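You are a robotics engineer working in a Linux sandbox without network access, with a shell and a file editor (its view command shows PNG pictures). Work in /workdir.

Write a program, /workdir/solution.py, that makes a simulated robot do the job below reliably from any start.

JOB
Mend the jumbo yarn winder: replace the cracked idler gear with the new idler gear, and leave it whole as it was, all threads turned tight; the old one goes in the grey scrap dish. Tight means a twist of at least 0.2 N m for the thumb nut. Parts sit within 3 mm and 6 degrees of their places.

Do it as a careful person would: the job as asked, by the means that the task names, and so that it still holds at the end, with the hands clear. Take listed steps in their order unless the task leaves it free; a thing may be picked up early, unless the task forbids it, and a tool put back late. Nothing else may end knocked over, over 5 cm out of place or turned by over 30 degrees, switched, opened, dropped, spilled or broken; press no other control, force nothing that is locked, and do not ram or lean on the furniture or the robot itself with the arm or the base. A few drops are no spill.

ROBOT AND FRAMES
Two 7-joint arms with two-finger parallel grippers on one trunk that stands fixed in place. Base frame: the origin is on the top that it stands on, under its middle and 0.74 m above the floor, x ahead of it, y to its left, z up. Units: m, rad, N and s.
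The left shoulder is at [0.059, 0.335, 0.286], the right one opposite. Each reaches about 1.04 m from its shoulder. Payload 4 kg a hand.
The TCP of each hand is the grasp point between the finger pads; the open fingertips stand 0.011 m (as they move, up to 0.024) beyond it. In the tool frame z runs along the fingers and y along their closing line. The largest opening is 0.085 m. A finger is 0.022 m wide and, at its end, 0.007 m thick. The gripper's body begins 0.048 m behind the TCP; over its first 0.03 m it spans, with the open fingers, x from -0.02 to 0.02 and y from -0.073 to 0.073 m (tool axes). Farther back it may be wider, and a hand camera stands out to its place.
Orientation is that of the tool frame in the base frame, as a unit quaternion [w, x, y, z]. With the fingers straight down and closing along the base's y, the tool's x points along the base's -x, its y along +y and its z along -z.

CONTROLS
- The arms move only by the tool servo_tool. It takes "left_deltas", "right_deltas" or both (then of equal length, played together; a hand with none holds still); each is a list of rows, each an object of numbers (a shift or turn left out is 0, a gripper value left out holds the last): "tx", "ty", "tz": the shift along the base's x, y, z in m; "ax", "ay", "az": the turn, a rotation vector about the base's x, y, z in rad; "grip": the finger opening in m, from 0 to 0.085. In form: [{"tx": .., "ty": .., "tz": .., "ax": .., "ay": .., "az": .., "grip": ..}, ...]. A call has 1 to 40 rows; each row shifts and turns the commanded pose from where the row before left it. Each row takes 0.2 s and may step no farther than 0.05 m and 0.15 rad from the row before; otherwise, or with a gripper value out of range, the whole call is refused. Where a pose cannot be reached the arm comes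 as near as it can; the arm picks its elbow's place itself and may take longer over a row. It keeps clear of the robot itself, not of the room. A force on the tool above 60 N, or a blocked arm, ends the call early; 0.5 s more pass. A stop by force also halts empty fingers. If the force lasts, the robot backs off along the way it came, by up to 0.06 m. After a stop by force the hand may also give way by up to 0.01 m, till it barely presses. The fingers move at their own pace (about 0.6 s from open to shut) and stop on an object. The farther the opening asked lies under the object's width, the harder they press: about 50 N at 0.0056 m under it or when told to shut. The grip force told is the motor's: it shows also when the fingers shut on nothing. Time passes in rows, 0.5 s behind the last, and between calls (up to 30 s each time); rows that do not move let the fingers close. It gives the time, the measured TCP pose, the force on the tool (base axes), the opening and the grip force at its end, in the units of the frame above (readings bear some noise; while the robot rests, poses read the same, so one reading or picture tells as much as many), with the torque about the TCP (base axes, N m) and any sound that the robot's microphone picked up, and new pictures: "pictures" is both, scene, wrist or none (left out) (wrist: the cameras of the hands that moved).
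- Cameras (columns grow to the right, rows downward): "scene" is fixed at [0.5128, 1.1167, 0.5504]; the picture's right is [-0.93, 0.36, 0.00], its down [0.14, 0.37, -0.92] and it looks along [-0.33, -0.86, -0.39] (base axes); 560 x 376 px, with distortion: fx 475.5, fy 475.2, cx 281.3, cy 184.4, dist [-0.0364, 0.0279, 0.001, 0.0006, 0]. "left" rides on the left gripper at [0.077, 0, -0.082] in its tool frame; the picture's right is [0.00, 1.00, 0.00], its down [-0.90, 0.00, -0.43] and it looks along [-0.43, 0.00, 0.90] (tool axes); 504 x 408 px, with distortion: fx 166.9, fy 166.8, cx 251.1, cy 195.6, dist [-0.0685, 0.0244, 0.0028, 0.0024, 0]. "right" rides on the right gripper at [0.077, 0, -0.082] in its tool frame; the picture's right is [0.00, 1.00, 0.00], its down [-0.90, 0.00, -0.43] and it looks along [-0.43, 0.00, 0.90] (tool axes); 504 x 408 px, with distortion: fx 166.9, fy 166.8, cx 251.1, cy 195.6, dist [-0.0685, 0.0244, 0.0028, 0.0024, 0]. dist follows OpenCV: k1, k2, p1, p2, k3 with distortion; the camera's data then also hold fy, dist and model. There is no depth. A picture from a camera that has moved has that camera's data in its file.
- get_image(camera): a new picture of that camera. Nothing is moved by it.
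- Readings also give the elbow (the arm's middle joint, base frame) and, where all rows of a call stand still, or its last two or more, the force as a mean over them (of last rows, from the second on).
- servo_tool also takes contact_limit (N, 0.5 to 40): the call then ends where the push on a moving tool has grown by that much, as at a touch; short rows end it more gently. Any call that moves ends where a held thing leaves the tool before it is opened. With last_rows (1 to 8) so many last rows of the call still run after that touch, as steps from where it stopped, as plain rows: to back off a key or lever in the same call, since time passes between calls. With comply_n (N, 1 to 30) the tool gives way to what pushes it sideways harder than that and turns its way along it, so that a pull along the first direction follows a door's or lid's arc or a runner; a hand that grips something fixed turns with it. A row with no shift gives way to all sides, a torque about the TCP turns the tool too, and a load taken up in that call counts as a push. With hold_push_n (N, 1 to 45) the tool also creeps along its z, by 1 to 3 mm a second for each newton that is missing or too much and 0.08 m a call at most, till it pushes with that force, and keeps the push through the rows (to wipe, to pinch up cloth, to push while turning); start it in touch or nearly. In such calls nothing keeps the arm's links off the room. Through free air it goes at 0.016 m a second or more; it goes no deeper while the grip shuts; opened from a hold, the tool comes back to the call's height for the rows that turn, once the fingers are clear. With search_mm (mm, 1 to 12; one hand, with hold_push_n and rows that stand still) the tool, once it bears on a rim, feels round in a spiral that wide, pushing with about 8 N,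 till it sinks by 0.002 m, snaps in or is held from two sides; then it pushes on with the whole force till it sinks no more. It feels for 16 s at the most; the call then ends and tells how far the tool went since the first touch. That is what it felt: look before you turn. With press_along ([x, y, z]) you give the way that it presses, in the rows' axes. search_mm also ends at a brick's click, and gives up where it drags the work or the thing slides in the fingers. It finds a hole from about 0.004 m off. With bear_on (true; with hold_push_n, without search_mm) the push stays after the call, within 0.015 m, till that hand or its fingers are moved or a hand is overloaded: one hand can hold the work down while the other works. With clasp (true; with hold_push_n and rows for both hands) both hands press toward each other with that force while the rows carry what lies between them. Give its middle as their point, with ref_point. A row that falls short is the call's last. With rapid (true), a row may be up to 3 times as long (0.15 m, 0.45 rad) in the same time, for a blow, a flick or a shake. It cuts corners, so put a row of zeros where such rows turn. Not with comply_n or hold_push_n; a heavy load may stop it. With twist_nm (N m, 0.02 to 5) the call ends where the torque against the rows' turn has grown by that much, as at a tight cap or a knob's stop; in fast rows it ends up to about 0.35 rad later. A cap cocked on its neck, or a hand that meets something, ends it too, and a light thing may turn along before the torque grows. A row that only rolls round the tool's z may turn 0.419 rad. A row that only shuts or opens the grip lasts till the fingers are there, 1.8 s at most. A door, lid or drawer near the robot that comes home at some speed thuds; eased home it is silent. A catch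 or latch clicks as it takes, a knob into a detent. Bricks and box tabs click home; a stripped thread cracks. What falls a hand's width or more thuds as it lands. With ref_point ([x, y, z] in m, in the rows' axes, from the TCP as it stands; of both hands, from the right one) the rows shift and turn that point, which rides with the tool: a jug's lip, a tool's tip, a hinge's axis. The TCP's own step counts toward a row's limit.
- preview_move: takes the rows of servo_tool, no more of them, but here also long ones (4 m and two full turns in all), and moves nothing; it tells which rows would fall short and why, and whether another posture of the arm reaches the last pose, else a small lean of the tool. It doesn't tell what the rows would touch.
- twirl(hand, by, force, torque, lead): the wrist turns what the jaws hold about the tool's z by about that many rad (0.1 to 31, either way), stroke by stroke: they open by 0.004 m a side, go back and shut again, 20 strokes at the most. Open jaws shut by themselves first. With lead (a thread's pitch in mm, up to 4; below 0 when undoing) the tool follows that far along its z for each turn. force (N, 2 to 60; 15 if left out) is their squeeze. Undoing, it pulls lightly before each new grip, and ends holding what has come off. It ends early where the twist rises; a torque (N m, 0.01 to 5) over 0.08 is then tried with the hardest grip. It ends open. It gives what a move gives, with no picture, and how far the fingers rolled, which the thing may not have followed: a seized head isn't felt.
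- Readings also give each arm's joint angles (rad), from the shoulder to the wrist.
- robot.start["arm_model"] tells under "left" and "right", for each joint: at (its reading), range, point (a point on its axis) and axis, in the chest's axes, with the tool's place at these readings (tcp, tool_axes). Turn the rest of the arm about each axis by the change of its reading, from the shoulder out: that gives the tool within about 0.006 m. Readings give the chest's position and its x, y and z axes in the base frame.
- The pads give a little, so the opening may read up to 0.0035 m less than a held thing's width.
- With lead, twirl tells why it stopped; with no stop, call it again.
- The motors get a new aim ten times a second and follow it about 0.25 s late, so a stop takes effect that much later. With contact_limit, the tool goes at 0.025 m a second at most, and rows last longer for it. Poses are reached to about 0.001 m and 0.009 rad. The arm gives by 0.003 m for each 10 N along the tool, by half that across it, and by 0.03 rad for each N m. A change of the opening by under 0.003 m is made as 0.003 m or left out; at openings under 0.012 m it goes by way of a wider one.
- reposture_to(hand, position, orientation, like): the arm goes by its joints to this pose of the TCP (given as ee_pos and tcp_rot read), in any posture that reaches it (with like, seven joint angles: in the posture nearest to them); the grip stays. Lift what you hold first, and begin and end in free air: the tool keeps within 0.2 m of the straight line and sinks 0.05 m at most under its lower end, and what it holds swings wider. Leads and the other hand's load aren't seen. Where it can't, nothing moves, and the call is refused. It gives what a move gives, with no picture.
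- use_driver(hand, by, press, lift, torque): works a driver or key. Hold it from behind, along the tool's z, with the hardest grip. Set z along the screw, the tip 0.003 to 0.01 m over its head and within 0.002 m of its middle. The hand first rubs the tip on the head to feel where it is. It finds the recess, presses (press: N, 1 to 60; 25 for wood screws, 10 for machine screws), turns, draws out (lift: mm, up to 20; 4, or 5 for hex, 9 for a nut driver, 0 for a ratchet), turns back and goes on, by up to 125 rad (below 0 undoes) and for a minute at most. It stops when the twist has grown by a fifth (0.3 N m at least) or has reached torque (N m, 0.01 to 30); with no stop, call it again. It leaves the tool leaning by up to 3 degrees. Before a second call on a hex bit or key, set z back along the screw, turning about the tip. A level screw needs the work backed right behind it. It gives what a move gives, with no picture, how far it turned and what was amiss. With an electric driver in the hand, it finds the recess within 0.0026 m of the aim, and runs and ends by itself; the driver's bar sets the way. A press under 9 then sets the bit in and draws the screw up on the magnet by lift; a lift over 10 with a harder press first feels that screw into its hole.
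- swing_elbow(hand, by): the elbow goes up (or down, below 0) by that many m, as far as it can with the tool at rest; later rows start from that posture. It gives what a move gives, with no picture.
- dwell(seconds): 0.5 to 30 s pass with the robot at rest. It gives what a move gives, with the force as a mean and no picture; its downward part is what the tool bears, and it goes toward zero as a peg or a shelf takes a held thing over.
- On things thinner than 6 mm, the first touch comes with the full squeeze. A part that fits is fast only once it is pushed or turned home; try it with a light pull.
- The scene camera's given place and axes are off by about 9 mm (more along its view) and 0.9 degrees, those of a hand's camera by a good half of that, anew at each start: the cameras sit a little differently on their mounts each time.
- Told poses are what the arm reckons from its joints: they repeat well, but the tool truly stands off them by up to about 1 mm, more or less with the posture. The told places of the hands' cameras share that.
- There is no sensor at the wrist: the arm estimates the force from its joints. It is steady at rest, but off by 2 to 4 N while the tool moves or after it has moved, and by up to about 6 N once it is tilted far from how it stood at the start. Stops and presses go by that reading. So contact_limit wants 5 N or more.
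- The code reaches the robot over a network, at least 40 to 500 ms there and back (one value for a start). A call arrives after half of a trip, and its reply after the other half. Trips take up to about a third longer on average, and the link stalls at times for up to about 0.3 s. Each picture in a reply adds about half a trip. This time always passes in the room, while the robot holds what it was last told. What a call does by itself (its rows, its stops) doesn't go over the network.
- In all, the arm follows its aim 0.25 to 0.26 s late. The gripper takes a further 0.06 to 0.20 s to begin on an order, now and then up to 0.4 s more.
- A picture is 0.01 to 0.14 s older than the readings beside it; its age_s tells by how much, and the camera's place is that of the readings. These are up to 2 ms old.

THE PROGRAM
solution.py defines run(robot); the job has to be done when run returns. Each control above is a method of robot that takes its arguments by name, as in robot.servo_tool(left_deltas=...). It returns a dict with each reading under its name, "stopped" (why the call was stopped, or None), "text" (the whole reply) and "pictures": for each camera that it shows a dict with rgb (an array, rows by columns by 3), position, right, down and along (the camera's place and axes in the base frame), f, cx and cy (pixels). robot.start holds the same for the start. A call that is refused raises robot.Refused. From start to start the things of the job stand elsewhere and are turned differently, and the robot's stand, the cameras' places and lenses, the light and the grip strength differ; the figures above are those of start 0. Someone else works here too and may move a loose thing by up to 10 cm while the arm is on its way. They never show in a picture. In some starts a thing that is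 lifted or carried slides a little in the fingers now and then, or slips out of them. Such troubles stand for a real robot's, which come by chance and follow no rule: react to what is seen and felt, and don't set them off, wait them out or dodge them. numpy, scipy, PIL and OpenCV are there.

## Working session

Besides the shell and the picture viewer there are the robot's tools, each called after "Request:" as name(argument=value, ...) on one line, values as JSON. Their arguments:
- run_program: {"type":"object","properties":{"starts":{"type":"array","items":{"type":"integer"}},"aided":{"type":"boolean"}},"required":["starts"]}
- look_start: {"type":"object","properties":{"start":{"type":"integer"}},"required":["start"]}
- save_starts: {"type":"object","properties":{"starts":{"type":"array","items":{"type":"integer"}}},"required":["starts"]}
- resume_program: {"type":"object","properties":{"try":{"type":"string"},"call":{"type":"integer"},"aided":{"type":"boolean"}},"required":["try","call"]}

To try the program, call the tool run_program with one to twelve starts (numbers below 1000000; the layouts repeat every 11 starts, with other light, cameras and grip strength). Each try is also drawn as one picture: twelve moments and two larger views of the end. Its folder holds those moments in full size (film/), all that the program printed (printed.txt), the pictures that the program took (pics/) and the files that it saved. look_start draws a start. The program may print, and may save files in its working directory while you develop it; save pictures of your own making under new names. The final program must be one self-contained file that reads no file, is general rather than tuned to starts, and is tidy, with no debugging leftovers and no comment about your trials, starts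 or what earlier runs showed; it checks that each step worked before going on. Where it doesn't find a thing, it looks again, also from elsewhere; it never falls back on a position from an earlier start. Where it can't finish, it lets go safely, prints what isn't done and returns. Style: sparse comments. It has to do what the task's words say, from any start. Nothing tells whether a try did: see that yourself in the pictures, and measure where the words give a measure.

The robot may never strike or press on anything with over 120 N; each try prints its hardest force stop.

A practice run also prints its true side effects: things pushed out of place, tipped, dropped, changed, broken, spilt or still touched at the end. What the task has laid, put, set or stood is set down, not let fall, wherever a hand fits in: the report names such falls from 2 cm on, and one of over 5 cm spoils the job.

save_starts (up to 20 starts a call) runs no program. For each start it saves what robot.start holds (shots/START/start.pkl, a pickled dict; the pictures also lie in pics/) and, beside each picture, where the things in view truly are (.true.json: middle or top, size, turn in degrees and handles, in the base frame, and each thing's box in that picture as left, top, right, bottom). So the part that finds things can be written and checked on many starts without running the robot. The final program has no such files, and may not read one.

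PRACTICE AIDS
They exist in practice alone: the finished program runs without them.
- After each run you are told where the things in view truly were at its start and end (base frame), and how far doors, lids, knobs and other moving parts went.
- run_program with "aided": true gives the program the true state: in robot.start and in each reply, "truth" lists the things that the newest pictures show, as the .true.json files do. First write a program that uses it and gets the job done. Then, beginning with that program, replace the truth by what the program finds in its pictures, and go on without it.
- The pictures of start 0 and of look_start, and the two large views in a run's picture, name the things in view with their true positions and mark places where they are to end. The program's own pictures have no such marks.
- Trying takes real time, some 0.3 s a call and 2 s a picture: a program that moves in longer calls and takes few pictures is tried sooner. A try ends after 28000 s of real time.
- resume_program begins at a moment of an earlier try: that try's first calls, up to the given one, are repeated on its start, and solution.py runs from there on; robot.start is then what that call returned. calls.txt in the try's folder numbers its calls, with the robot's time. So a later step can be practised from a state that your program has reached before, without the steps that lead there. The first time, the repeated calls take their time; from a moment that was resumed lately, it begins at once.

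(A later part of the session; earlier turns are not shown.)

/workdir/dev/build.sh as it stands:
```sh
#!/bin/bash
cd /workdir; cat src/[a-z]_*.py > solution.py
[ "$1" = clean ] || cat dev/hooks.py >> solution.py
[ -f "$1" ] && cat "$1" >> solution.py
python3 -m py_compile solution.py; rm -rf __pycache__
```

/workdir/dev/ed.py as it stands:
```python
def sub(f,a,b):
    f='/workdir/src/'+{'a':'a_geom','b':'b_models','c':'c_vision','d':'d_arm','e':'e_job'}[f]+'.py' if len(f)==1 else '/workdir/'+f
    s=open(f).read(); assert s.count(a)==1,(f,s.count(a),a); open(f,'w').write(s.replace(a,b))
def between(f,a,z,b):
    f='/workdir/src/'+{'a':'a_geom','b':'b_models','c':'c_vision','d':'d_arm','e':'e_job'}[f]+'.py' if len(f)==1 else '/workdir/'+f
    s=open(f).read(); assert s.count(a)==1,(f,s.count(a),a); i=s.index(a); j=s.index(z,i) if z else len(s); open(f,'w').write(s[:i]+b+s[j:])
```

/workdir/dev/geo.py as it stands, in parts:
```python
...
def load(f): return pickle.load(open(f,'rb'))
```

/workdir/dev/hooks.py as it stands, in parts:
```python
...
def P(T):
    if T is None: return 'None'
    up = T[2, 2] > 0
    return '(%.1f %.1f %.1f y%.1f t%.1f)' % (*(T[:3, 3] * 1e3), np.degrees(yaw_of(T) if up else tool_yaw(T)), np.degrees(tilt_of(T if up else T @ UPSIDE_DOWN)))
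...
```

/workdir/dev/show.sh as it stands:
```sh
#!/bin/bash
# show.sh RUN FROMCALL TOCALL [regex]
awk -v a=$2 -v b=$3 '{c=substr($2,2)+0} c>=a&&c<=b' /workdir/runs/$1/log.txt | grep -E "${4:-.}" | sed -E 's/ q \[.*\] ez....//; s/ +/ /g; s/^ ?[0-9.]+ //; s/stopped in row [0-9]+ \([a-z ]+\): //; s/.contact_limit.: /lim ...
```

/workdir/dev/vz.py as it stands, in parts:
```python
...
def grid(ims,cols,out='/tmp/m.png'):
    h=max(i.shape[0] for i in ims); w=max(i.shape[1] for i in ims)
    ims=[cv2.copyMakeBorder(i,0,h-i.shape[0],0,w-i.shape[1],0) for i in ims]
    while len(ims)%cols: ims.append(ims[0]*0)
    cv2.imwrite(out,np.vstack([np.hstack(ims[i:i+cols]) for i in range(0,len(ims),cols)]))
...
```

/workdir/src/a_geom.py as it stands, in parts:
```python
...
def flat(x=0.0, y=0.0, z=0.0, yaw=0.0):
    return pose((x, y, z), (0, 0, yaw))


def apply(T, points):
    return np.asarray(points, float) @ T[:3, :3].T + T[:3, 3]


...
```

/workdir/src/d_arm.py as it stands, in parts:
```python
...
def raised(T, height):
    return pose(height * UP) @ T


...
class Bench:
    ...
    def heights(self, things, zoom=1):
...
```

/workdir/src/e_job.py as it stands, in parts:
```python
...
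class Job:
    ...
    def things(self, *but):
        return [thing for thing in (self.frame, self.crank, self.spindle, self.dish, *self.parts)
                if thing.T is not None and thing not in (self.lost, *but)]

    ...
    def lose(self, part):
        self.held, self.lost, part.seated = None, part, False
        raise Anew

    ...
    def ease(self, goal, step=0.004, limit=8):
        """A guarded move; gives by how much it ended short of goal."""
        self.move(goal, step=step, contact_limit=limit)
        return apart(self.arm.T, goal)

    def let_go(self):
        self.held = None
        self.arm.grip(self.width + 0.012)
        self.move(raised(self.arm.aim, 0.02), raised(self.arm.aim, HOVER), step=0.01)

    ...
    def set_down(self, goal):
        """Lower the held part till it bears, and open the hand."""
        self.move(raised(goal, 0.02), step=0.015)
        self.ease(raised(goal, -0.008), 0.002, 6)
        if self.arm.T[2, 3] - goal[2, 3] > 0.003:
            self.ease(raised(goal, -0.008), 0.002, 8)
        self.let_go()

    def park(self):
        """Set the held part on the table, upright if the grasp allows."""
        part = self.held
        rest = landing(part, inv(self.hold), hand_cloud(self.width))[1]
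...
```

```bash
cd /workdir && cat > dev/_e.py <<'E'
from ed import *
sub('e',"""            self.ease(raised(goal, -0.008), 0.002, 8)
        self.let_go()
""","""            self.ease(raised(goal, -0.008), 0.002, 8)
        part, perched = self.held, self.arm.T[2, 3] - goal[2, 3] > 0.006
        self.let_go()
        if perched:
            self.lose(part)
""")
E
dev/py dev/_e.py; grep -n "DISH =" -A1 src/b_models.py; grep '# step' runs/040_start212/log.txt | tail -8; dev/py dev/rec2.py runs/040_start212 | tail -40; cat dev/resume.py
```

```text
42:DISH = Shape([(apply(flat(yaw=k * np.pi / 2), wall), 'grey') for wall in DISH_WALLS for k in range(4)]
43-             + [(DISH_BLOCK * (0.96, 0.96, DISH_FLOOR / 0.022), 'grey')])
 416.6 c194   # step 8 call 194
 521.3 c255   # step 9 call 255
 560.3 c274   # step 10 call 274
 590.7 c290   # step 11 call 290
 610.7 c301   # step 12 call 301
 660.6 c324   # step 13 call 324
 660.6 c324   # step 14 call 324
 660.6 c324   # step 15 call 324
== 040_start212 
  c164 SLIP (469.9 217.2 100.4 y-90.1 t0.1) | c165!! ease Anew() | slid | hunt scrap dish [ 0.4665 - | 
  c300 SLIP (538.2 325.1 60.2 y119.0 t0.1) | c301!! gets_to Anew() | c324!! plan_rescue Hemmed('the hand does not get at the thumb nut') | make_way thumb nut  | c324!! plan_rescue Hemmed('the hand does not get at the thumb nut') | make_way thumb nut  | c324!! plan_rescue Hemmed('the hand does not get at the thumb nut') | make_way thumb nut  | c324!! make_way Hemmed('the hand does not get at the thumb nut')
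# usage: resume.py RUN K [extra.py]  -> builds solution.py that goes on from checkpoint K of that run
import sys,pickle,zlib,base64,os,numpy as np
run,k=sys.argv[1],int(sys.argv[2])
os.system('dev/build.sh '+' '.join(sys.argv[3:]))
d=pickle.load(open('runs/%s/start.pkl'%run,'rb')); ck=pickle.load(open('runs/%s/ck%02d.pkl'%(run,k),'rb'))
d={a:b for a,b in d.items() if a!='truth'}
for p in d['pictures'].values(): p['rgb']=p['rgb']*0+100
blob=base64.b64encode(zlib.compress(pickle.dumps((d,ck)))).decode()
open('solution.py','a').write('''
import base64,zlib
START,CK=pickle.loads(zlib.decompress(base64.b64decode(%r)))
_init2=Job.__init__
def init2(j,robot):
    now=robot.start; robot.start=START; _init2(j,robot); ck=CK; b=j.bench
    for a in j.arms: a.read(now)
    j.arm=j.arms[ck['hand']=='right']; j.arm.mount[:]=ck['mount']
    b.top=np.unpackbits(ck['top'])[:b.top.size].reshape(b.top.shape)>0; b.clutter=np.float32(ck['clutter'])
    b.see_through[:]=np.frombuffer(zlib.decompress(ck['see']),np.uint8).reshape(b.see_through.shape)
    for t,(T,s,_) in zip((j.frame,j.crank,j.spindle,j.dish,*j.parts),ck['things']): t.T,t.seated=T,s
    j.scrapped=ck['scrapped']; j.tight={n for n,t in zip(j.nuts,ck['tight']) if t}; j.surveyed,j.measured=ck['flags']
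    j.lost=None if ck['lost'] is None else j.parts[ck['lost']]; assert not ck['held']
    D['calls']=ck['calls']; D['step']=ck['step']
Job.__init__=init2
_run2=run
def run(robot):
    _run2(robot); pickle.dump(START,open('start.pkl','wb'))
'''%blob)
print('resume',run,'call',ck['calls'])
```

```bash
cd /workdir && dev/py dev/resume.py 040_start212 12
```

```text
resume 040_start212 call 301
```

Request:
resume_program(try="040_start212", call=301, aided=true)

```text
start 212: the program ran to its end; ended at 1327 s after 355 calls; force stops 0; side effects: none; picture: runs/041_start212/film.png
truly, at the start (base frame, m): crank wheel middle [0.47, 0.1, 0.054], turned 90.0 degrees; spindle gear middle [0.47, 0.233, 0.05], turned 108.0 degrees; idler gear middle [0.353, -0.029, 0.014], turned 66.0 degrees; gear bridge middle [0.47, 0.211, 0.055], turned 90.0 degrees; winding head middle [0.47, 0.234, 0.125], turned 108.0 degrees; axle cap middle [0.47, 0.1, 0.051], turned 90.0 degrees; thumb nut middle [0.52, 0.187, 0.068], turned 90.0 degrees; thumb nut middle [0.42, 0.187, 0.068], turned 90.0 degrees; cracked idler gear middle [0.468, 0.187, 0.035], turned 90.0 degrees; grey scrap dish top [0.47, -0.19, 0.003], turned 90.0 degrees; winder leaflet middle [0.159, -0.019, 0.133], turned 90.0 degrees
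truly, at the end (base frame, m): crank wheel middle [0.47, 0.1, 0.054], turned 94.0 degrees; idler gear middle [0.47, 0.186, 0.035], turned 25.0 degrees; gear bridge middle [0.47, 0.211, 0.055], turned 90.0 degrees; winding head middle [0.47, 0.233, 0.125], turned 122.0 degrees; axle cap middle [0.47, 0.1, 0.051], turned 90.0 degrees; thumb nut middle [0.52, 0.187, 0.068], turned -1.0 degrees; thumb nut middle [0.42, 0.187, 0.068], turned -143.0 degrees; cracked idler gear middle [0.465, -0.186, 0.018], turned 62.0 degrees; grey scrap dish top [0.47, -0.19, 0.003], turned 90.0 degrees; grey scrap dish middle [0.47, -0.19, 0.011], turned 90.0 degrees; folded orange t-shirt middle [0.454, -0.493, 0.052], turned 90.0 degrees; folded orange t-shirt middle [0.452, -0.5, 0.031], turned 91.0 degrees; folded orange t-shirt middle [0.464, -0.494, 0.01], turned 89.0 degrees; winder leaflet middle [0.139, -0.035, 0.133], turned 84.0 degrees
t 1326.2 looks 69
```

```bash
cd /workdir; dev/py dev/rec2.py runs/041_start212 | tail -40; grep -n "phase\|insert\|aim_at_seat" runs/041_start212/log.txt | tail -20 | cut -c1-200; grep -n "fit spindle\|fit winding" runs/040_start212/log.txt runs/041_start212/log.txt | cut -c1-220
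```

```text
== 041_start212 plan L15 P95 W27 >90 | c378!! park Anew() | plan L35 P56 W27 >9 | c416!! park Anew() | hunt scrap dish [ 0.4659 -
486: 930.9 c451       > aim_at_seat (0.0 -50.0 66.0 y-144.3 t0.0) 
494: 930.9 c452       < aim_at_seat (519.7 187.2 93.1 y125.5 t0.1) 
578:1054.3 c505       > aim_at_seat (0.0 50.0 66.0 y-148.7 t0.0) 
586:1054.3 c506       < aim_at_seat (419.6 186.9 93.6 y121.1 t0.1) 
706:1223.5 c594     > phase spindle [v48,v49] 
735:1236.0 c602     > insert winding head (46.6 0.0 63.0 y33.1 t0.0) [[0,0,0],[0,0,4],[0,0,-4],[0,0,8],[0,0,-8],..] 
741:1240.5 c604       > aim_at_seat (46.6 0.0 63.0 y33.1 t0.0) 
749:1240.5 c605       < aim_at_seat (462.9 246.0 150.5 y-57.2 t0.2) 
runs/040_start212/log.txt:95:  47.8 c19         fit winding head [v0,v1,v2,v3,v4,..] (470.9 232.6 63.0 y108.0 t0.0) -> (470.7 232.3 63.1 y108.2 t0.0) share 0.70 TRUE d=[ 0.4 -0.7 -0.4] y108 t0 
runs/040_start212/log.txt:109:  55.4 c22           fit winding head [v6] (470.7 233.6 63.0 y108.2 t0.0) -> (470.4 233.0 63.0 y109.6 t0.0) share 0.69 TRUE d=[ 0.1 -0.  -0.4] y108 t0 
runs/040_start212/log.txt:119:  60.6 c26         fit winding head [v7] (470.2 232.1 64.1 y109.7 t0.2) -> (470.0 232.8 64.0 y109.7 t0.2) share 0.74 TRUE d=[-0.1  0.7  0.6] y108 t0 
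runs/040_start212/log.txt:134:  67.9 c30         fit winding head [v8] (310.4 286.2 20.2 y101.5 t0.2) -> (310.3 286.3 20.1 y101.5 t0.1) share 0.72 TRUE d=[0.2 0.3 0.7] y100 t0 
runs/040_start212/log.txt:136:  67.9 c30         fit winding head [v8] (310.4 286.2 20.2 y101.5 t0.2) -> (310.3 285.8 18.4 y101.5 t0.8) share 0.93 TRUE d=[ 0.1  0.6 -1.1] y100 t0 
runs/040_start212/log.txt:149:  75.6 c35           fit winding head [v9] (310.7 286.4 0.0 y101.4 t0.0) -> (311.2 285.8 -0.1 y100.5 t0.0) share 1.00 TRUE d=[ 0.1 -0.2 -0.6] y100 t0 
runs/040_start212/log.txt:193:  95.6 c47       fit spindle [v10,v11,v12,v13] (470.4 232.4 -0.0 y108.1 t0.0) -> (470.4 232.4 -0.0 y107.7 t0.0) share 0.67 TRUE d=[ 0.4 -0.6  0.5] y108 t0 
runs/040_start212/log.txt:287: 225.4 c102           fit winding head [v16] (311.2 285.8 -0.1 y100.5 t0.0) -> (311.4 286.6 -0.1 y99.5 t0.0) share 0.85 TRUE d=[ 0.2  0.7 -0.6] y100 t0 
runs/040_start212/log.txt:377: 347.9 c156           fit winding head [v19] (311.2 285.8 -0.1 y100.5 t0.0) -> (311.1 285.9 -0.1 y99.9 t0.0) share 0.99 TRUE d=[-0.1 -0.  -0.6] y100 t0 
runs/040_start212/log.txt:395: 353.5 c159           fit winding head [v20] (311.2 285.8 -0.1 y100.5 t0.0) -> (311.6 286.2 -0.1 y100.2 t0.0) share 1.00 TRUE d=[ 0.4  0.2 -0.5] y100 t0 
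runs/040_start212/log.txt:466: 393.5 c181           fit winding head [v26] (311.2 285.8 -0.1 y100.5 t0.0) -> (311.6 286.3 -0.1 y99.8 t0.0) share 1.00 TRUE d=[ 0.4  0.3 -0.5] y100 t0 
runs/040_start212/log.txt:777: 529.0 c258       fit spindle [v48] (469.6 233.6 -0.0 y121.2 t0.0) -> (469.9 233.2 -0.1 y122.8 t0.0) share 0.85 TRUE d=[-0.1  0.2  0.4] y123 t0 
runs/041_start212/log.txt:200: 755.3 c366           fit winding head [v20] (311.2 285.8 -0.1 y100.5 t0.0) -> (311.7 286.8 -0.1 y96.5 t0.0) share 0.91 TRUE d=[ 0.5  0.9 -0.6] y100 t0 
runs/041_start212/log.txt:559:1041.4 c498             fit winding head [v45] (311.2 285.8 -0.1 y100.5 t0.0) -> (310.9 285.9 -0.0 y98.8 t0.0) share 0.98 TRUE d=[-0.2 -0.1 -0.5] y100 t0 
runs/041_start212/log.txt:708:1223.5 c594       fit spindle [v48,v49] (469.9 232.4 -0.0 y122.8 t0.0) -> (470.0 232.5 -0.0 y123.0 t0.0) share 0.81 TRUE d=[ 0.  -0.5  0.5] y123 t0 
runs/041_start212/log.txt:720:1229.3 c597             fit winding head [v50] (311.2 285.8 -0.1 y100.5 t0.0) -> (311.2 286.0 -0.0 y100.1 t0.0) share 0.97 TRUE d=[ 0.   0.1 -0.5] y100 t0 
runs/041_start212/log.txt:730:1234.3 c601           fit winding head [v51] (311.2 285.9 0.5 y100.1 t0.2) -> (311.0 286.2 0.4 y100.2 t0.2) share 0.98 TRUE d=[-0.1  0.2 -0.1] y100 t0 
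runs/041_start212/log.txt:744:1240.5 c605           fit winding head [v52] (470.6 233.8 90.9 y122.8 t0.3) -> (470.6 233.8 90.8 y122.8 t0.2) share 0.87 TRUE d=[-0.1  0.5  0.3] y122 t0 
runs/041_start212/log.txt:746:1240.5 c605           fit winding head [v52] (470.6 233.8 90.9 y122.8 t0.3) -> (470.7 233.8 90.4 y122.8 t0.2) share 0.89 TRUE d=[-0.1  0.6 -0.1] y122 t0 
runs/041_start212/log.txt:759:1249.3 c610         fit winding head [v53] (470.4 233.4 63.0 y123.0 t0.0) -> (470.7 232.7 62.9 y121.9 t0.0) share 0.82 TRUE d=[ 0.2  0.5 -0.5] y122 t0 
runs/041_start212/log.txt:808:1273.3 c623       fit winding head [v54,v55,v56,v57] (470.7 232.7 62.9 y121.9 t0.0) -> (471.3 231.6 63.7 y122.0 t0.4) share 0.76 TRUE d=[ 0.4 -0.1  0.3] y122 t0 
```

View /workdir/runs/041_start212/film.png

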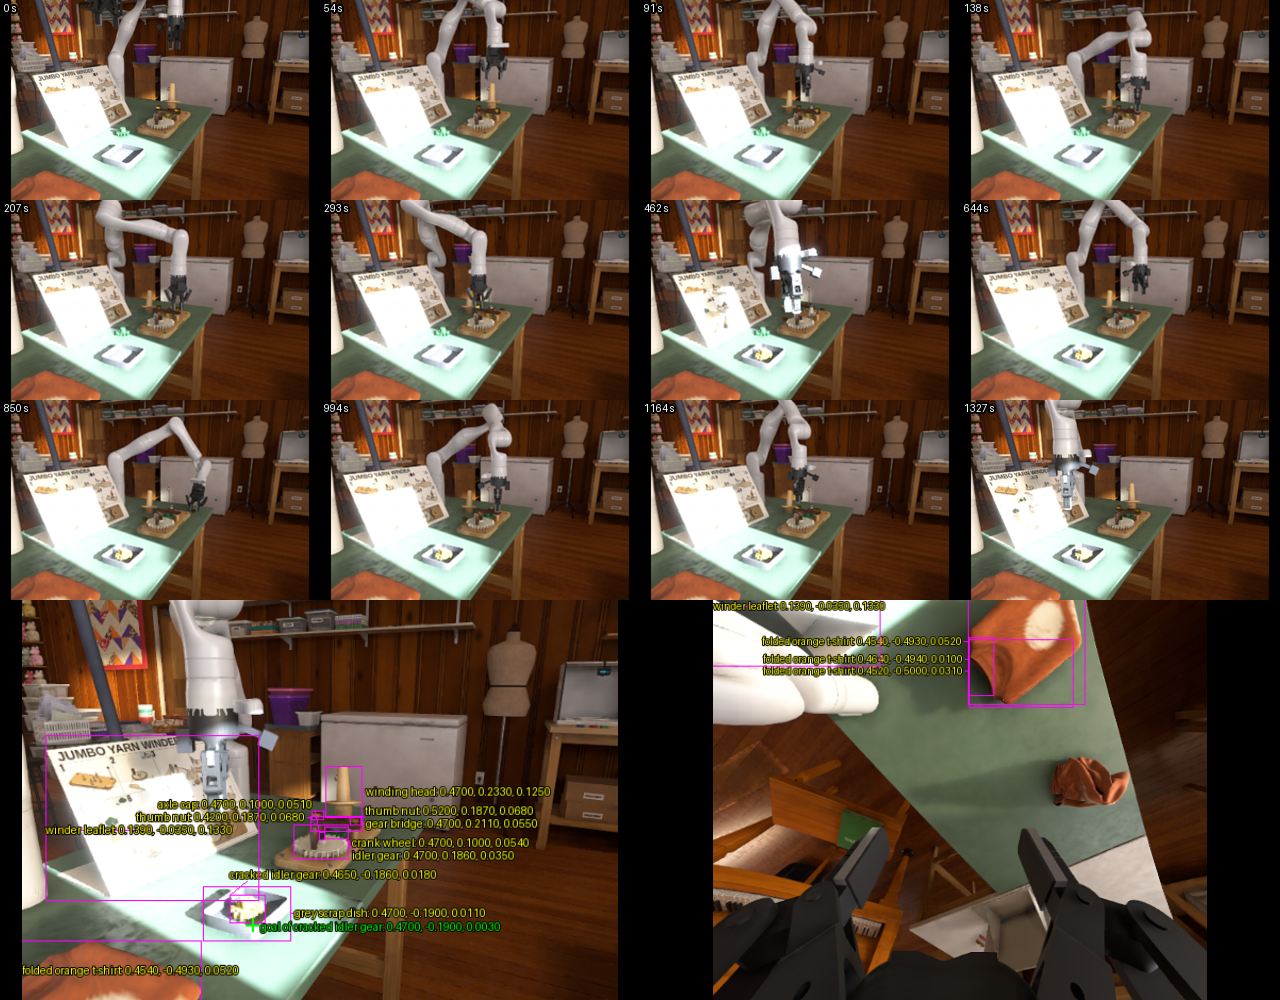

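```bash
cd /workdir && cat > /tmp/lf.py <<'E'
import pickle,glob,sys
for run in sys.argv[1:]:
    last=None
    for f in sorted(glob.glob(run+'/v*.pkl')):
        d=pickle.load(open(f,'rb'))
        for x in d['truth'] or []:
            if 'leaflet' in x['name']:
                c=[round(v,3) for v in x['centre']]
                if c!=last: print(f,d['t'],c,x['yaw']); last=c
E
python3 /tmp/lf.py runs/040_start212 runs/041_start212; grep -n "> inspect" runs/041_start212/log.txt; sed -n '810,$p' runs/041_start212/log.txt | grep -v "search\|> sightings\|fit " | cut -c1-210 | head -90
```

```text
runs/040_start212/v001.pkl 16.5 [0.159, -0.019, 0.133] 90.0
runs/040_start212/v046.pkl 521.3 [0.137, -0.034, 0.135] 85.0
runs/040_start212/v048.pkl 529.0 [0.139, -0.035, 0.133] 84.0
runs/041_start212/v008.pkl 666.2 [0.139, -0.035, 0.133] 84.0
763:1249.3 c610   > inspect 
1273.3 c623     > look_down [ 0.4659 -0.1858  0.    ] 0.15 0 
1273.3 c623       > gets_to (443.1 -156.7 150.0 y-51.8 t0.0) 0.085 
1277.3 c624         . servo 14  (465.2 7.8 315.7 y34.8 t0.4) w85.1 g0 F [-1.0, 0.9, 1.5] Tz -0.11 q [0.7, 0.51, 0.04, 1.15, -0.02, 1.48, -1.26] ez0.65 
1280.7 c625         . servo 14  (442.3 -157.2 285.6 y-51.7 t0.3) w85.1 g0 F [-1.3, -0.1, 0.4] Tz -0.15 q [0.83, 0.83, -0.25, 0.69, 0.19, 1.64, -0.08] ez0.57 
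1282.1 c626         . servo 4  (442.9 -156.3 149.7 y-51.6 t0.3) w85.1 g0 F [-0.7, -0.7, 1.4] Tz -0.17 q [0.8, 0.88, -0.24, 1.02, 0.2, 1.26, -0.12] ez0.55 
1282.1 c626       < gets_to True 
1282.1 c627       look 58 (442.8 -156.3 149.6 y-51.6 t0.3)
1282.1 c627     < look_down v58 
1282.1 c627     > confirm_dish 
1282.1 c628       look 59 (443.1 -156.4 149.7 y-51.6 t0.3)
1282.1 c628       > spot scrap dish [v59] [ 0.4659 -0.1858  0.    ] 0.15 
1282.1 c628         < sightings [[0.7284,(460.2 -186.0 -0.0 y-0.1 t0.0)],[0.7264,(460.1 -186.0 -0.0 y-0.1 t0.0)],[0,None]] 
1282.1 c628       < spot False 
1282.1 c628       > hunt scrap dish [ 0.4659 -0.1858  0.    ] 
1282.1 c628         > look_down [ 0.4659 -0.1858  0.    ] 0.2 0 
1282.1 c628           > gets_to (443.1 -156.7 200.0 y-51.8 t0.0) 0.085 
1284.8 c629             . servo 6  (442.8 -157.0 200.2 y-51.7 t0.1) w85.1 g0 F [-1.4, 0.8, -1.0] Tz -0.07 q [0.8, 0.85, -0.25, 0.93, 0.19, 1.39, -0.1] ez0.57 
1284.8 c629           < gets_to True 
1284.8 c630           look 60 (443.3 -157.1 200.5 y-51.7 t0.1)
1284.8 c630         < look_down v60 
1284.8 c630         < sightings [[0.7427,(456.9 -185.8 0.0 y-0.3 t0.0)],[0.669,(458.0 -185.8 -0.0 y89.7 t0.0)],[0,None]] 
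1284.8 c630         > look_down [ 0.4569 -0.1858  0.    ] 0.2 1.5 
1284.8 c630           > gets_to (426.1 -206.2 200.0 y33.5 t0.0) 0.085 
1288.7 c631             . servo 14  (427.1 -202.8 200.1 y27.0 t0.4) w85.1 g0 F [0.2, 1.3, -0.1] Tz -0.03 q [0.98, 0.91, 0.04, 0.77, -0.04, 1.46, -1.42] ez0.54 
1289.9 c632             . servo 3  (426.3 -205.8 199.4 y33.6 t0.1) w85.1 g0 F [-0.7, 1.3, 0.8] Tz -0.14 q [0.99, 0.93, 0.07, 0.74, -0.05, 1.48, -1.53] ez0.54 
1289.9 c632           < gets_to True 
1289.9 c633           look 61 (426.6 -205.4 199.3 y33.6 t0.2)
1289.9 c633         < look_down v61 
1289.9 c633         < sightings [[0.6413,(465.9 -185.7 0.0 y-0.2 t0.0)],[0.3924,(456.9 -185.7 0.0 y89.8 t0.0)],[0.1355,(197.2 146.3 -0.0 y83.7 t0.0)],[0,None]] 
1289.9 c633         > look_down [ 0.6159 -0.1858  0.    ] 0.2 1.5 
1289.9 c633           > gets_to (588.9 -211.0 200.0 y43.0 t15.0) 0.085 
1293.9 c634             . servo 14  (589.1 -210.4 199.0 y42.8 t14.8) w85.1 g0 F [-2.3, -0.1, -0.3] Tz -0.03 q [0.82, 1.04, 0.1, 0.54, -0.09, 1.31, -1.52] ez0.50 
1294.8 c635             . swing 0 {'by': 0.25} (589.2 -210.4 199.9 y42.8 t14.8) w85.1 g0 F [-2.4, 0.0, -0.3] Tz -0.09 q [0.82, 1.04, 0.1, 0.54, -0.09, 1.31, -1.52] ez0.50 left hand out of reach, approached as f
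1295.7 c636             . servo 1  (589.1 -210.4 199.8 y42.8 t14.8) w85.1 g0 F [-2.4, 0.0, -0.3] Tz -0.1 q [0.82, 1.04, 0.1, 0.54, -0.09, 1.31, -1.52] ez0.50 
1296.6 c637             . swing 0 {'by': 0.25} (589.2 -210.4 199.8 y42.8 t14.8) w85.1 g0 F [-2.3, 0.1, -0.3] Tz -0.1 q [0.82, 1.04, 0.1, 0.54, -0.09, 1.31, -1.52] ez0.50 left hand out of reach, approached as fa
1296.6 c637           < gets_to True 
1296.6 c638           look 62 (589.3 -209.9 199.7 y42.8 t14.8)
1296.6 c638         < look_down v62 
1296.6 c638         < sightings [[0.8825,(456.5 -185.1 -0.0 y0.2 t0.0)],[0.1169,(553.0 -197.2 -0.0 y66.6 t0.0)],[0,None]] 
1296.6 c638         > look_down [ 0.4565 -0.1851 -0.    ] 0.2 -1.5 
1296.6 c638           > gets_to (484.2 -160.5 200.0 y-138.4 t0.0) 0.085 
1300.6 c639             . servo 14  (543.7 -189.4 199.7 y-35.4 t11.3) w85.1 g0 F [0.2, -0.2, 0.1] Tz -0.2 q [0.7, 1.03, -0.18, 0.56, -0.0, 1.44, -0.18] ez0.50 
1301.5 c640             . swing 0 {'by': 0.25} (543.8 -189.3 199.6 y-35.2 t11.3) w85.1 g0 F [0.2, -0.3, 0.1] Tz -0.2 q [0.7, 1.03, -0.18, 0.55, -0.0, 1.44, -0.18] ez0.50 left hand out of reach, approached as fa
1305.0 c641             . servo 14  (492.4 -163.3 200.4 y-125.5 t1.1) w85.1 g0 F [-0.5, -0.3, 0.3] Tz -0.21 q [0.75, 0.99, -0.34, 0.64, 0.27, 1.56, 1.24] ez0.52 
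1306.4 c642             . swing 0 {'by': 0.25} (492.0 -163.7 200.1 y-125.3 t1.1) w85.1 g0 F [-1.1, -0.6, 0.7] Tz -0.08 q [0.82, 0.98, -0.1, 0.64, 0.08, 1.55, 1.31] ez0.52 left hand out of reach, approached as f
1307.8 c643             . servo 4  (484.9 -160.3 200.1 y-138.3 t0.2) w85.1 g0 F [0.0, -0.9, -0.4] Tz -0.04 q [0.81, 0.93, -0.14, 0.74, 0.11, 1.48, 1.51] ez0.54 
1307.8 c643           < gets_to True 
1307.8 c644           look 63 (484.6 -160.6 200.1 y-138.3 t0.2)
1307.8 c644         < look_down v63 
1307.8 c644         < sightings [[0.8185,(465.8 -185.9 0.0 y-0.0 t0.0)],[0.6893,(451.6 -185.9 0.0 y89.8 t0.0)],[0,None]] 
1307.8 c644         > look_down [ 0.4659 -0.0358  0.    ] 0.2 -1.5 
1307.8 c644           > gets_to (488.8 -6.7 315.9 y-128.1 t0.0) 0.085 
1312.0 c645             . servo 15  (488.9 -6.5 316.0 y-127.9 t0.1) w85.1 g0 F [-1.4, -0.6, 0.5] Tz -0.11 q [0.61, 0.58, -0.12, 1.03, 0.07, 1.53, 1.52] ez0.64 
1312.0 c645           < gets_to True 
1312.0 c646           look 64 (488.8 -6.5 316.2 y-127.9 t0.2)
1312.0 c646         < look_down v64 
1312.0 c646         < sightings [[0.6337,(458.7 -188.1 -0.0 y73.9 t0.0)],[0.1898,(505.1 -105.9 0.0 y5.5 t0.0)],[0,None],[-0.3197,(676.2 -140.2 0.0 y74.4 t0.0)]] 
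1312.0 c646         > look_down [ 0.4587 -0.1881 -0.    ] 0.2 0 
1312.0 c646           > gets_to (436.2 -158.8 200.0 y-52.4 t0.0) 0.085 
1316.0 c647             . servo 14  (435.6 -158.6 232.4 y-52.4 t0.3) w85.1 g0 F [-1.1, 1.0, 0.9] Tz -0.12 q [0.96, 0.81, 0.12, 0.87, -0.09, 1.47, 0.05] ez0.58 
1317.0 c648             . servo 1  (436.3 -158.2 199.5 y-52.5 t0.3) w85.1 g0 F [-0.7, 0.2, 0.2] Tz -0.17 q [0.96, 0.83, 0.12, 0.95, -0.09, 1.38, 0.06] ez0.57 
1317.0 c648           < gets_to True 
1317.0 c649           look 65 (436.6 -158.2 199.8 y-52.5 t0.3)
1317.0 c649         < look_down v65 
1317.0 c649         < sightings [[0.7853,(458.8 -185.8 -0.0 y-0.4 t0.0)],[0.7403,(458.7 -185.8 -0.0 y-0.4 t0.0)],[0,None]] 
1317.0 c649         > look_down [ 0.3159 -0.1858  0.    ] 0.2 0 
1317.0 c649           > gets_to (299.4 -152.7 200.0 y-63.5 t0.0) 0.085 
1320.5 c650             . servo 12  (299.9 -153.4 199.9 y-63.5 t0.4) w85.1 g0 F [0.0, 0.2, 0.2] Tz -0.23 q [1.16, 0.62, 0.09, 1.33, -0.05, 1.19, 0.04] ez0.63 
1320.5 c650           < gets_to True 
1320.5 c651           look 66 (300.3 -153.6 200.0 y-63.5 t0.4)
1320.5 c651         < look_down v66 
1320.5 c651         < sightings [[0.896,(466.5 -186.4 -0.0 y-0.1 t0.0)],[0.8638,(466.5 -186.4 -0.0 y-0.1 t0.0)],[0.3366,(46.4 -333.1 -0.0 y59.8 t0.0)],[0.2591,(372.8 -178.6 -0.0 y41.2 t0.0)],[0,None]] 
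1320.5 c651         > look_down [ 0.4665 -0.1864 -0.    ] 0.2 1.5 
1320.5 c651           > gets_to (435.8 -207.2 200.0 y34.1 t0.0) 0.085 
1324.6 c652             . servo 14  (407.9 -196.6 199.2 y14.6 t0.3) w85.1 g0 F [-1.2, 0.3, 1.4] Tz -0.18 q [1.14, 0.88, 0.4, 0.86, -0.31, 1.45, -1.08] ez0.55 
1326.2 c653             . servo 5  (435.7 -207.4 199.9 y34.0 t0.1) w85.1 g0 F [-1.7, 1.7, 1.0] Tz -0.16 q [1.1, 0.96, 0.46, 0.7, -0.37, 1.53, -1.4] ez0.52 
1326.2 c653           < gets_to True 
1326.2 c654           look 67 (436.0 -207.3 200.1 y34.0 t0.2)
1326.2 c654         < look_down v67 
1326.2 c654         < sightings [[0.9014,(465.9 -185.9 0.0 y89.8 t0.0)],[0.792,(458.5 -185.8 0.0 y-0.4 t0.0)],[0.07284,(197.8 146.9 -0.0 y83.4 t0.0)],[0,None]] 
1326.2 c654       < hunt v67 
1326.2 c654     < confirm_dish False 
1326.2 c654     > confirm cracked gear 
1326.2 c655       look 68 (436.0 -207.3 200.2 y34.0 t0.2)
1326.2 c655       > is_there cracked gear [v68] 
1326.2 c655       < is_there True 
1326.2 c655       > keep_track v68 cracked gear 
1326.2 c655 > withdraw 
1326.2 c655 end NoneType: None
```

```bash
cd /workdir && grep -n "look 4[3-7] " runs/040_start212/log.txt; dev/show.sh 040_start212 235 258 | grep -v "search\|fit " | cut -c1-200 | head -70; cat dev/maps.py
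```

```text
693: 498.9 c243           look 43 (434.1 -353.3 200.1 y27.3 t18.8)
712: 508.4 c248           look 44 (496.9 -156.7 200.0 y-137.2 t0.3)
725: 514.4 c251           look 45 (481.6 145.9 199.9 y-114.2 t0.1)
735: 521.3 c254           look 46 (159.6 -152.3 201.9 y-78.2 t0.5)
746: 521.3 c255       look 47 (159.6 -152.3 201.9 y-78.2 t0.5)
c235 . servo 13 (300.3 -153.2 199.6 y-63.3 t0.4) w84.8 g0 F [1.1, -0.8, -0.8] Tz -0.28 
c235 < gets_to True 
c236 look 41 (300.8 -153.3 199.8 y-63.3 t0.3)
c236 < look_down v41 
c236 > sightings scrap dish [v41] [ 0.3165 -0.1868 0. ] 0.3 
c236 < sightings [[0.7095,(466.5 -190.3 0.0 y89.7 t0.0)],[0.5705,(437.8 -186.8 -0.0 y1.4 t0.0)],[0.2631,(305.4 -212.0 -0.0 y89.8 t0.0)],[0.01471,(20.5 -268.9 -0.0 y80.7 t0.0)],[0,None]] 
c236 > look_down [ 0.4665 -0.1903 0. ] 0.2 1.5 
c236 > gets_to (435.8 -211.0 200.0 y33.9 t0.0) 0.085 
c237 . servo 14 (408.7 -199.5 199.0 y14.5 t0.3) w84.8 g0 F [-2.1, 1.3, 0.5] Tz -0.06 
c238 . servo 5 (436.4 -211.1 200.0 y34.0 t0.3) w84.8 g0 F [-2.8, 0.2, 0.3] Tz -0.07 
c239 . swing 0 {'by': 0.25} (436.2 -211.1 200.3 y33.9 t0.2) w84.8 g0 F [-2.0, 0.4, 0.0] Tz -0.11 left hand out of reach, approached as far as the arm can: row 1
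c239 < gets_to True 
c240 look 42 (436.6 -210.9 200.0 y33.9 t0.3)
c240 < look_down v42 
c240 > sightings scrap dish [v42] [ 0.4665 -0.1903 0. ] 0.3 
c240 < sightings [[0.7832,(465.9 -185.8 0.0 y89.8 t0.0)],[0.6966,(467.4 -187.6 -0.0 y86.3 t0.0)],[0,None]] 
c240 > look_down [ 0.4665 -0.3368 0. ] 0.2 1.5 
c240 > gets_to (433.6 -353.8 200.0 y27.3 t19.0) 0.085 
c241 . servo 14 (433.6 -353.9 200.0 y27.4 t18.9) w84.8 g0 F [-1.7, 0.0, -0.4] Tz -0.09 
c242 . swing 0 {'by': 0.25} (433.8 -353.7 200.1 y27.4 t18.9) w84.8 g0 F [-1.6, 0.0, -0.3] Tz -0.1 left hand out of reach, approached as far as the arm can: row 1
c242 < gets_to True 
c243 look 43 (434.1 -353.3 200.1 y27.3 t18.8)
c243 < look_down v43 
c243 > sightings scrap dish [v43] [ 0.4665 -0.3368 0. ] 0.3 
c243 < sightings [[0.6871,(469.5 -181.5 0.0 y-0.2 t0.0)],[0.4281,(565.1 -269.5 -0.0 y86.3 t0.0)],[0.2004,(440.8 -360.8 0.0 y12.1 t0.0)],[0.0957,(202.2 -204.4 0.0 y75.0 t0.0)],[0,None]] 
c243 > look_down [ 0.4695 -0.1815 0. ] 0.2 -1.5 
c243 > gets_to (496.7 -156.4 200.0 y-137.3 t0.0) 0.085 
c244 . servo 14 (462.6 -263.4 199.7 y-50.0 t13.3) w84.8 g0 F [-1.9, -0.2, -0.5] Tz -0.02 
c245 . swing 0 {'by': 0.25} (462.5 -263.6 199.8 y-50.0 t13.3) w84.8 g0 F [-1.9, -0.2, -0.4] Tz -0.02 left hand out of reach, approached as far as the arm can: row 1
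c246 . servo 14 (496.8 -156.8 200.3 y-137.3 t0.1) w84.8 g0 F [-0.8, -1.0, -0.3] Tz -0.12 
c247 . servo 2 (496.7 -156.5 199.8 y-137.2 t0.2) w84.8 g0 F [-1.1, -1.1, 0.1] Tz -0.03 
c247 < gets_to True 
c248 look 44 (496.9 -156.7 200.0 y-137.2 t0.3)
c248 < look_down v44 
c248 > sightings scrap dish [v44] [ 0.4695 -0.1815 0. ] 0.3 
c248 < sightings [[0.7464,(469.2 -186.0 0.0 y-0.1 t0.0)],[0.7399,(469.2 -186.0 0.0 y-0.1 t0.0)],[0,None]] 
c248 > look_down [0.4665 0.1132 0. ] 0.2 -1.5 
c248 > gets_to (481.7 146.9 200.0 y-114.3 t0.0) 0.085 
c249 . servo 14 (485.9 57.5 200.0 y-123.0 t0.4) w84.8 g0 F [0.0, 0.5, 0.7] Tz -0.01 
c250 . servo 7 (481.8 145.9 200.2 y-114.2 t0.2) w84.8 g0 F [-1.6, 0.2, 0.7] Tz -0.13 
c250 < gets_to True 
c251 look 45 (481.6 145.9 199.9 y-114.2 t0.1)
c251 < look_down v45 
c251 > sightings scrap dish [v45] [0.4665 0.1132 0. ] 0.3 
c251 < sightings [[0,None]] 
c251 > look_down [ 0.1665 -0.1868 0. ] 0.2 0 
c251 > gets_to (158.9 -150.6 200.0 y-78.1 t0.0) 0.085 
c252 . servo 14 (267.8 -51.6 220.8 y-91.6 t0.3) w84.8 g0 F [-1.3, 0.2, -0.1] Tz -0.17 
c253 . servo 8 (159.4 -152.0 201.7 y-78.2 t0.5) w85.5 g1 F [2.7, 2.4, 4.4] Tz -0.01 
c253 < gets_to True 
c254 look 46 (159.6 -152.3 201.9 y-78.2 t0.5)
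c254 < look_down v46 
c254 > sightings scrap dish [v46] [ 0.1665 -0.1868 0. ] 0.3 
c254 < sightings [[0.2798,(164.3 -202.9 -0.0 y84.4 t0.0)],[0,None],[-0.1194,(6.5 -302.3 0.0 y3.9 t0.0)]] 
c254 < hunt v42 
c254 < confirm_dish False 
c254 > confirm cracked gear 
c255 look 47 (159.6 -152.3 201.9 y-78.2 t0.5)
c255 # OFF scrap dish [ 4.1 -4.2 -0. ] tool [ 4.9 -3.1 -0. ] tilt 0 believed 0 v47
c255 > is_there cracked gear [v47] 
c255 < is_there True 
c255 > keep_track v47 cracked gear 
c255 > spot scrap dish [v47] [ 0.4659 -0.1858 0. ] 0.12 
c255 > sightings scrap dish [v47] [ 0.4659 -0.1858 0. ] 0.12 
c255 < sightings [[0.4481,(453.6 -204.3 -0.0 y73.5 t0.0)],[0.1366,(480.4 -222.1 0.0 y53.9 t0.0)],[0,None]] 
c255 < spot False 
c255 > attempt fit_gear 
c255 # step 9 call 255
c255 > fit_gear 
c255 > look_down [0.4703 0.1868 0. ] 0.12 
from vz import *
import types
def load(run,k):
    d=pickle.load(open('runs/'+run+'/start.pkl','rb')); ck=pickle.load(open('runs/%s/ck%02d.pkl'%(run,k),'rb'))
    j=Job(types.SimpleNamespace(start=d)); j.arm=j.arms[ck['hand']=='right']
    j.bench.top=np.unpackbits(ck['top'])[:j.bench.top.size].reshape(j.bench.top.shape)>0; j.bench.clutter=np.float32(ck['clutter'])
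    for t,(T,s,_) in zip((j.frame,j.crank,j.spindle,j.dish,*j.parts),ck['things']): t.T,t.seated=T,s
    return j
def draw(j,lines=(),half=0.42):
    b=j.bench; z=3; h=b.heights(j.things(),z); k=lambda m:np.kron(m,np.ones((z,z)))
    im=np.zeros(h.shape+(3,),np.uint8); im[k(b.top)>0]=(70,110,70); im[k(b.clutter)>0]=(60,60,200)
    im[h>0]=(np.clip(h[h>0]/0.12,0,1)[:,None]*155+100)
    ix=lambda p:tuple(int(v) for v in b.index(np.array(p),h)[::-1])
    cv2.circle(im,ix(j.arm.shoulder),5,(255,200,0),-1); cv2.circle(im,ix(j.arm.shoulder),int(.24/.005*z),(255,200,0),1); cv2.circle(im,ix([0,0,0]),5,(0,200,255),-1)
    for l in lines: cv2.polylines(im,[np.array([ix(p) for p in l])],False,(255,0,255),1)
    c=ix((j.frame.T[:3,3]*2+j.arm.shoulder)/3); r=int(half/.005*z)
    im=cv2.copyMakeBorder(im,r,r,r,r,0)[c[1]:c[1]+2*r,c[0]:c[0]+2*r]
    return im[::-1,::-1].copy()
if __name__=='__main__':
    print([(r,len(glob.glob(r+'/ck*'))) for r in glob.glob('runs/02[56]*')])
    grid([draw(load(r,7)) for r in sys.argv[1:]],3)
```

```bash
cd /workdir && cat > dev/m2.py <<'E'
from maps import *
def d2(run,k):
    j=load(run,k); b=j.bench; z=3
    im=cv2.applyColorMap(np.uint8(b.clutter/0.28*255),cv2.COLORMAP_JET); im[(b.clutter==0)]=(0,0,0); im[(b.clutter==0)&b.top]=(70,110,70)
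    h=b.heights(j.things()); im[h>0]=200
    im=cv2.resize(im,None,fx=z,fy=z,interpolation=0)
    st=pickle.load(open('runs/'+run+'/start.pkl','rb'))
    for x in st.get('truth',[]):
        if 'leaflet' in x['name']:
            print(x)
            s=np.array(x['size'])/2; P=apply(flat(*x['centre'][:2],0,np.radians(x['yaw'])),[(a*s[0],c*s[1],0) for a,c in((1,1),(1,-1),(-1,-1),(-1,1))])
            cv2.polylines(im,[np.int32((P[:,:2]-b.CORNER)/b.PITCH*z)[:,::-1]],True,(255,255,255),1)
    im=im[3*70:3*260,3*80:3*380]
    return im[::-1,::-1].copy()
grid([d2(*(lambda a:(a[0],int(a[1])))(r.split(':'))) for r in sys.argv[1:]],2)
E
dev/py dev/m2.py 040_start212:8 037_start216:8
```

```text
{'name': 'winder leaflet', 'centre': [0.159, -0.019, 0.133], 'size': [0.42, 0.193, 0.265], 'yaw': 90.0, 'tilt': 0, 'foot_top_z': [0.0, 0.265]}
{'name': 'winder leaflet', 'centre': [0.187, 0.025, 0.133], 'size': [0.42, 0.193, 0.265], 'yaw': 98.0, 'tilt': 0, 'foot_top_z': [0.0, 0.265]}
```

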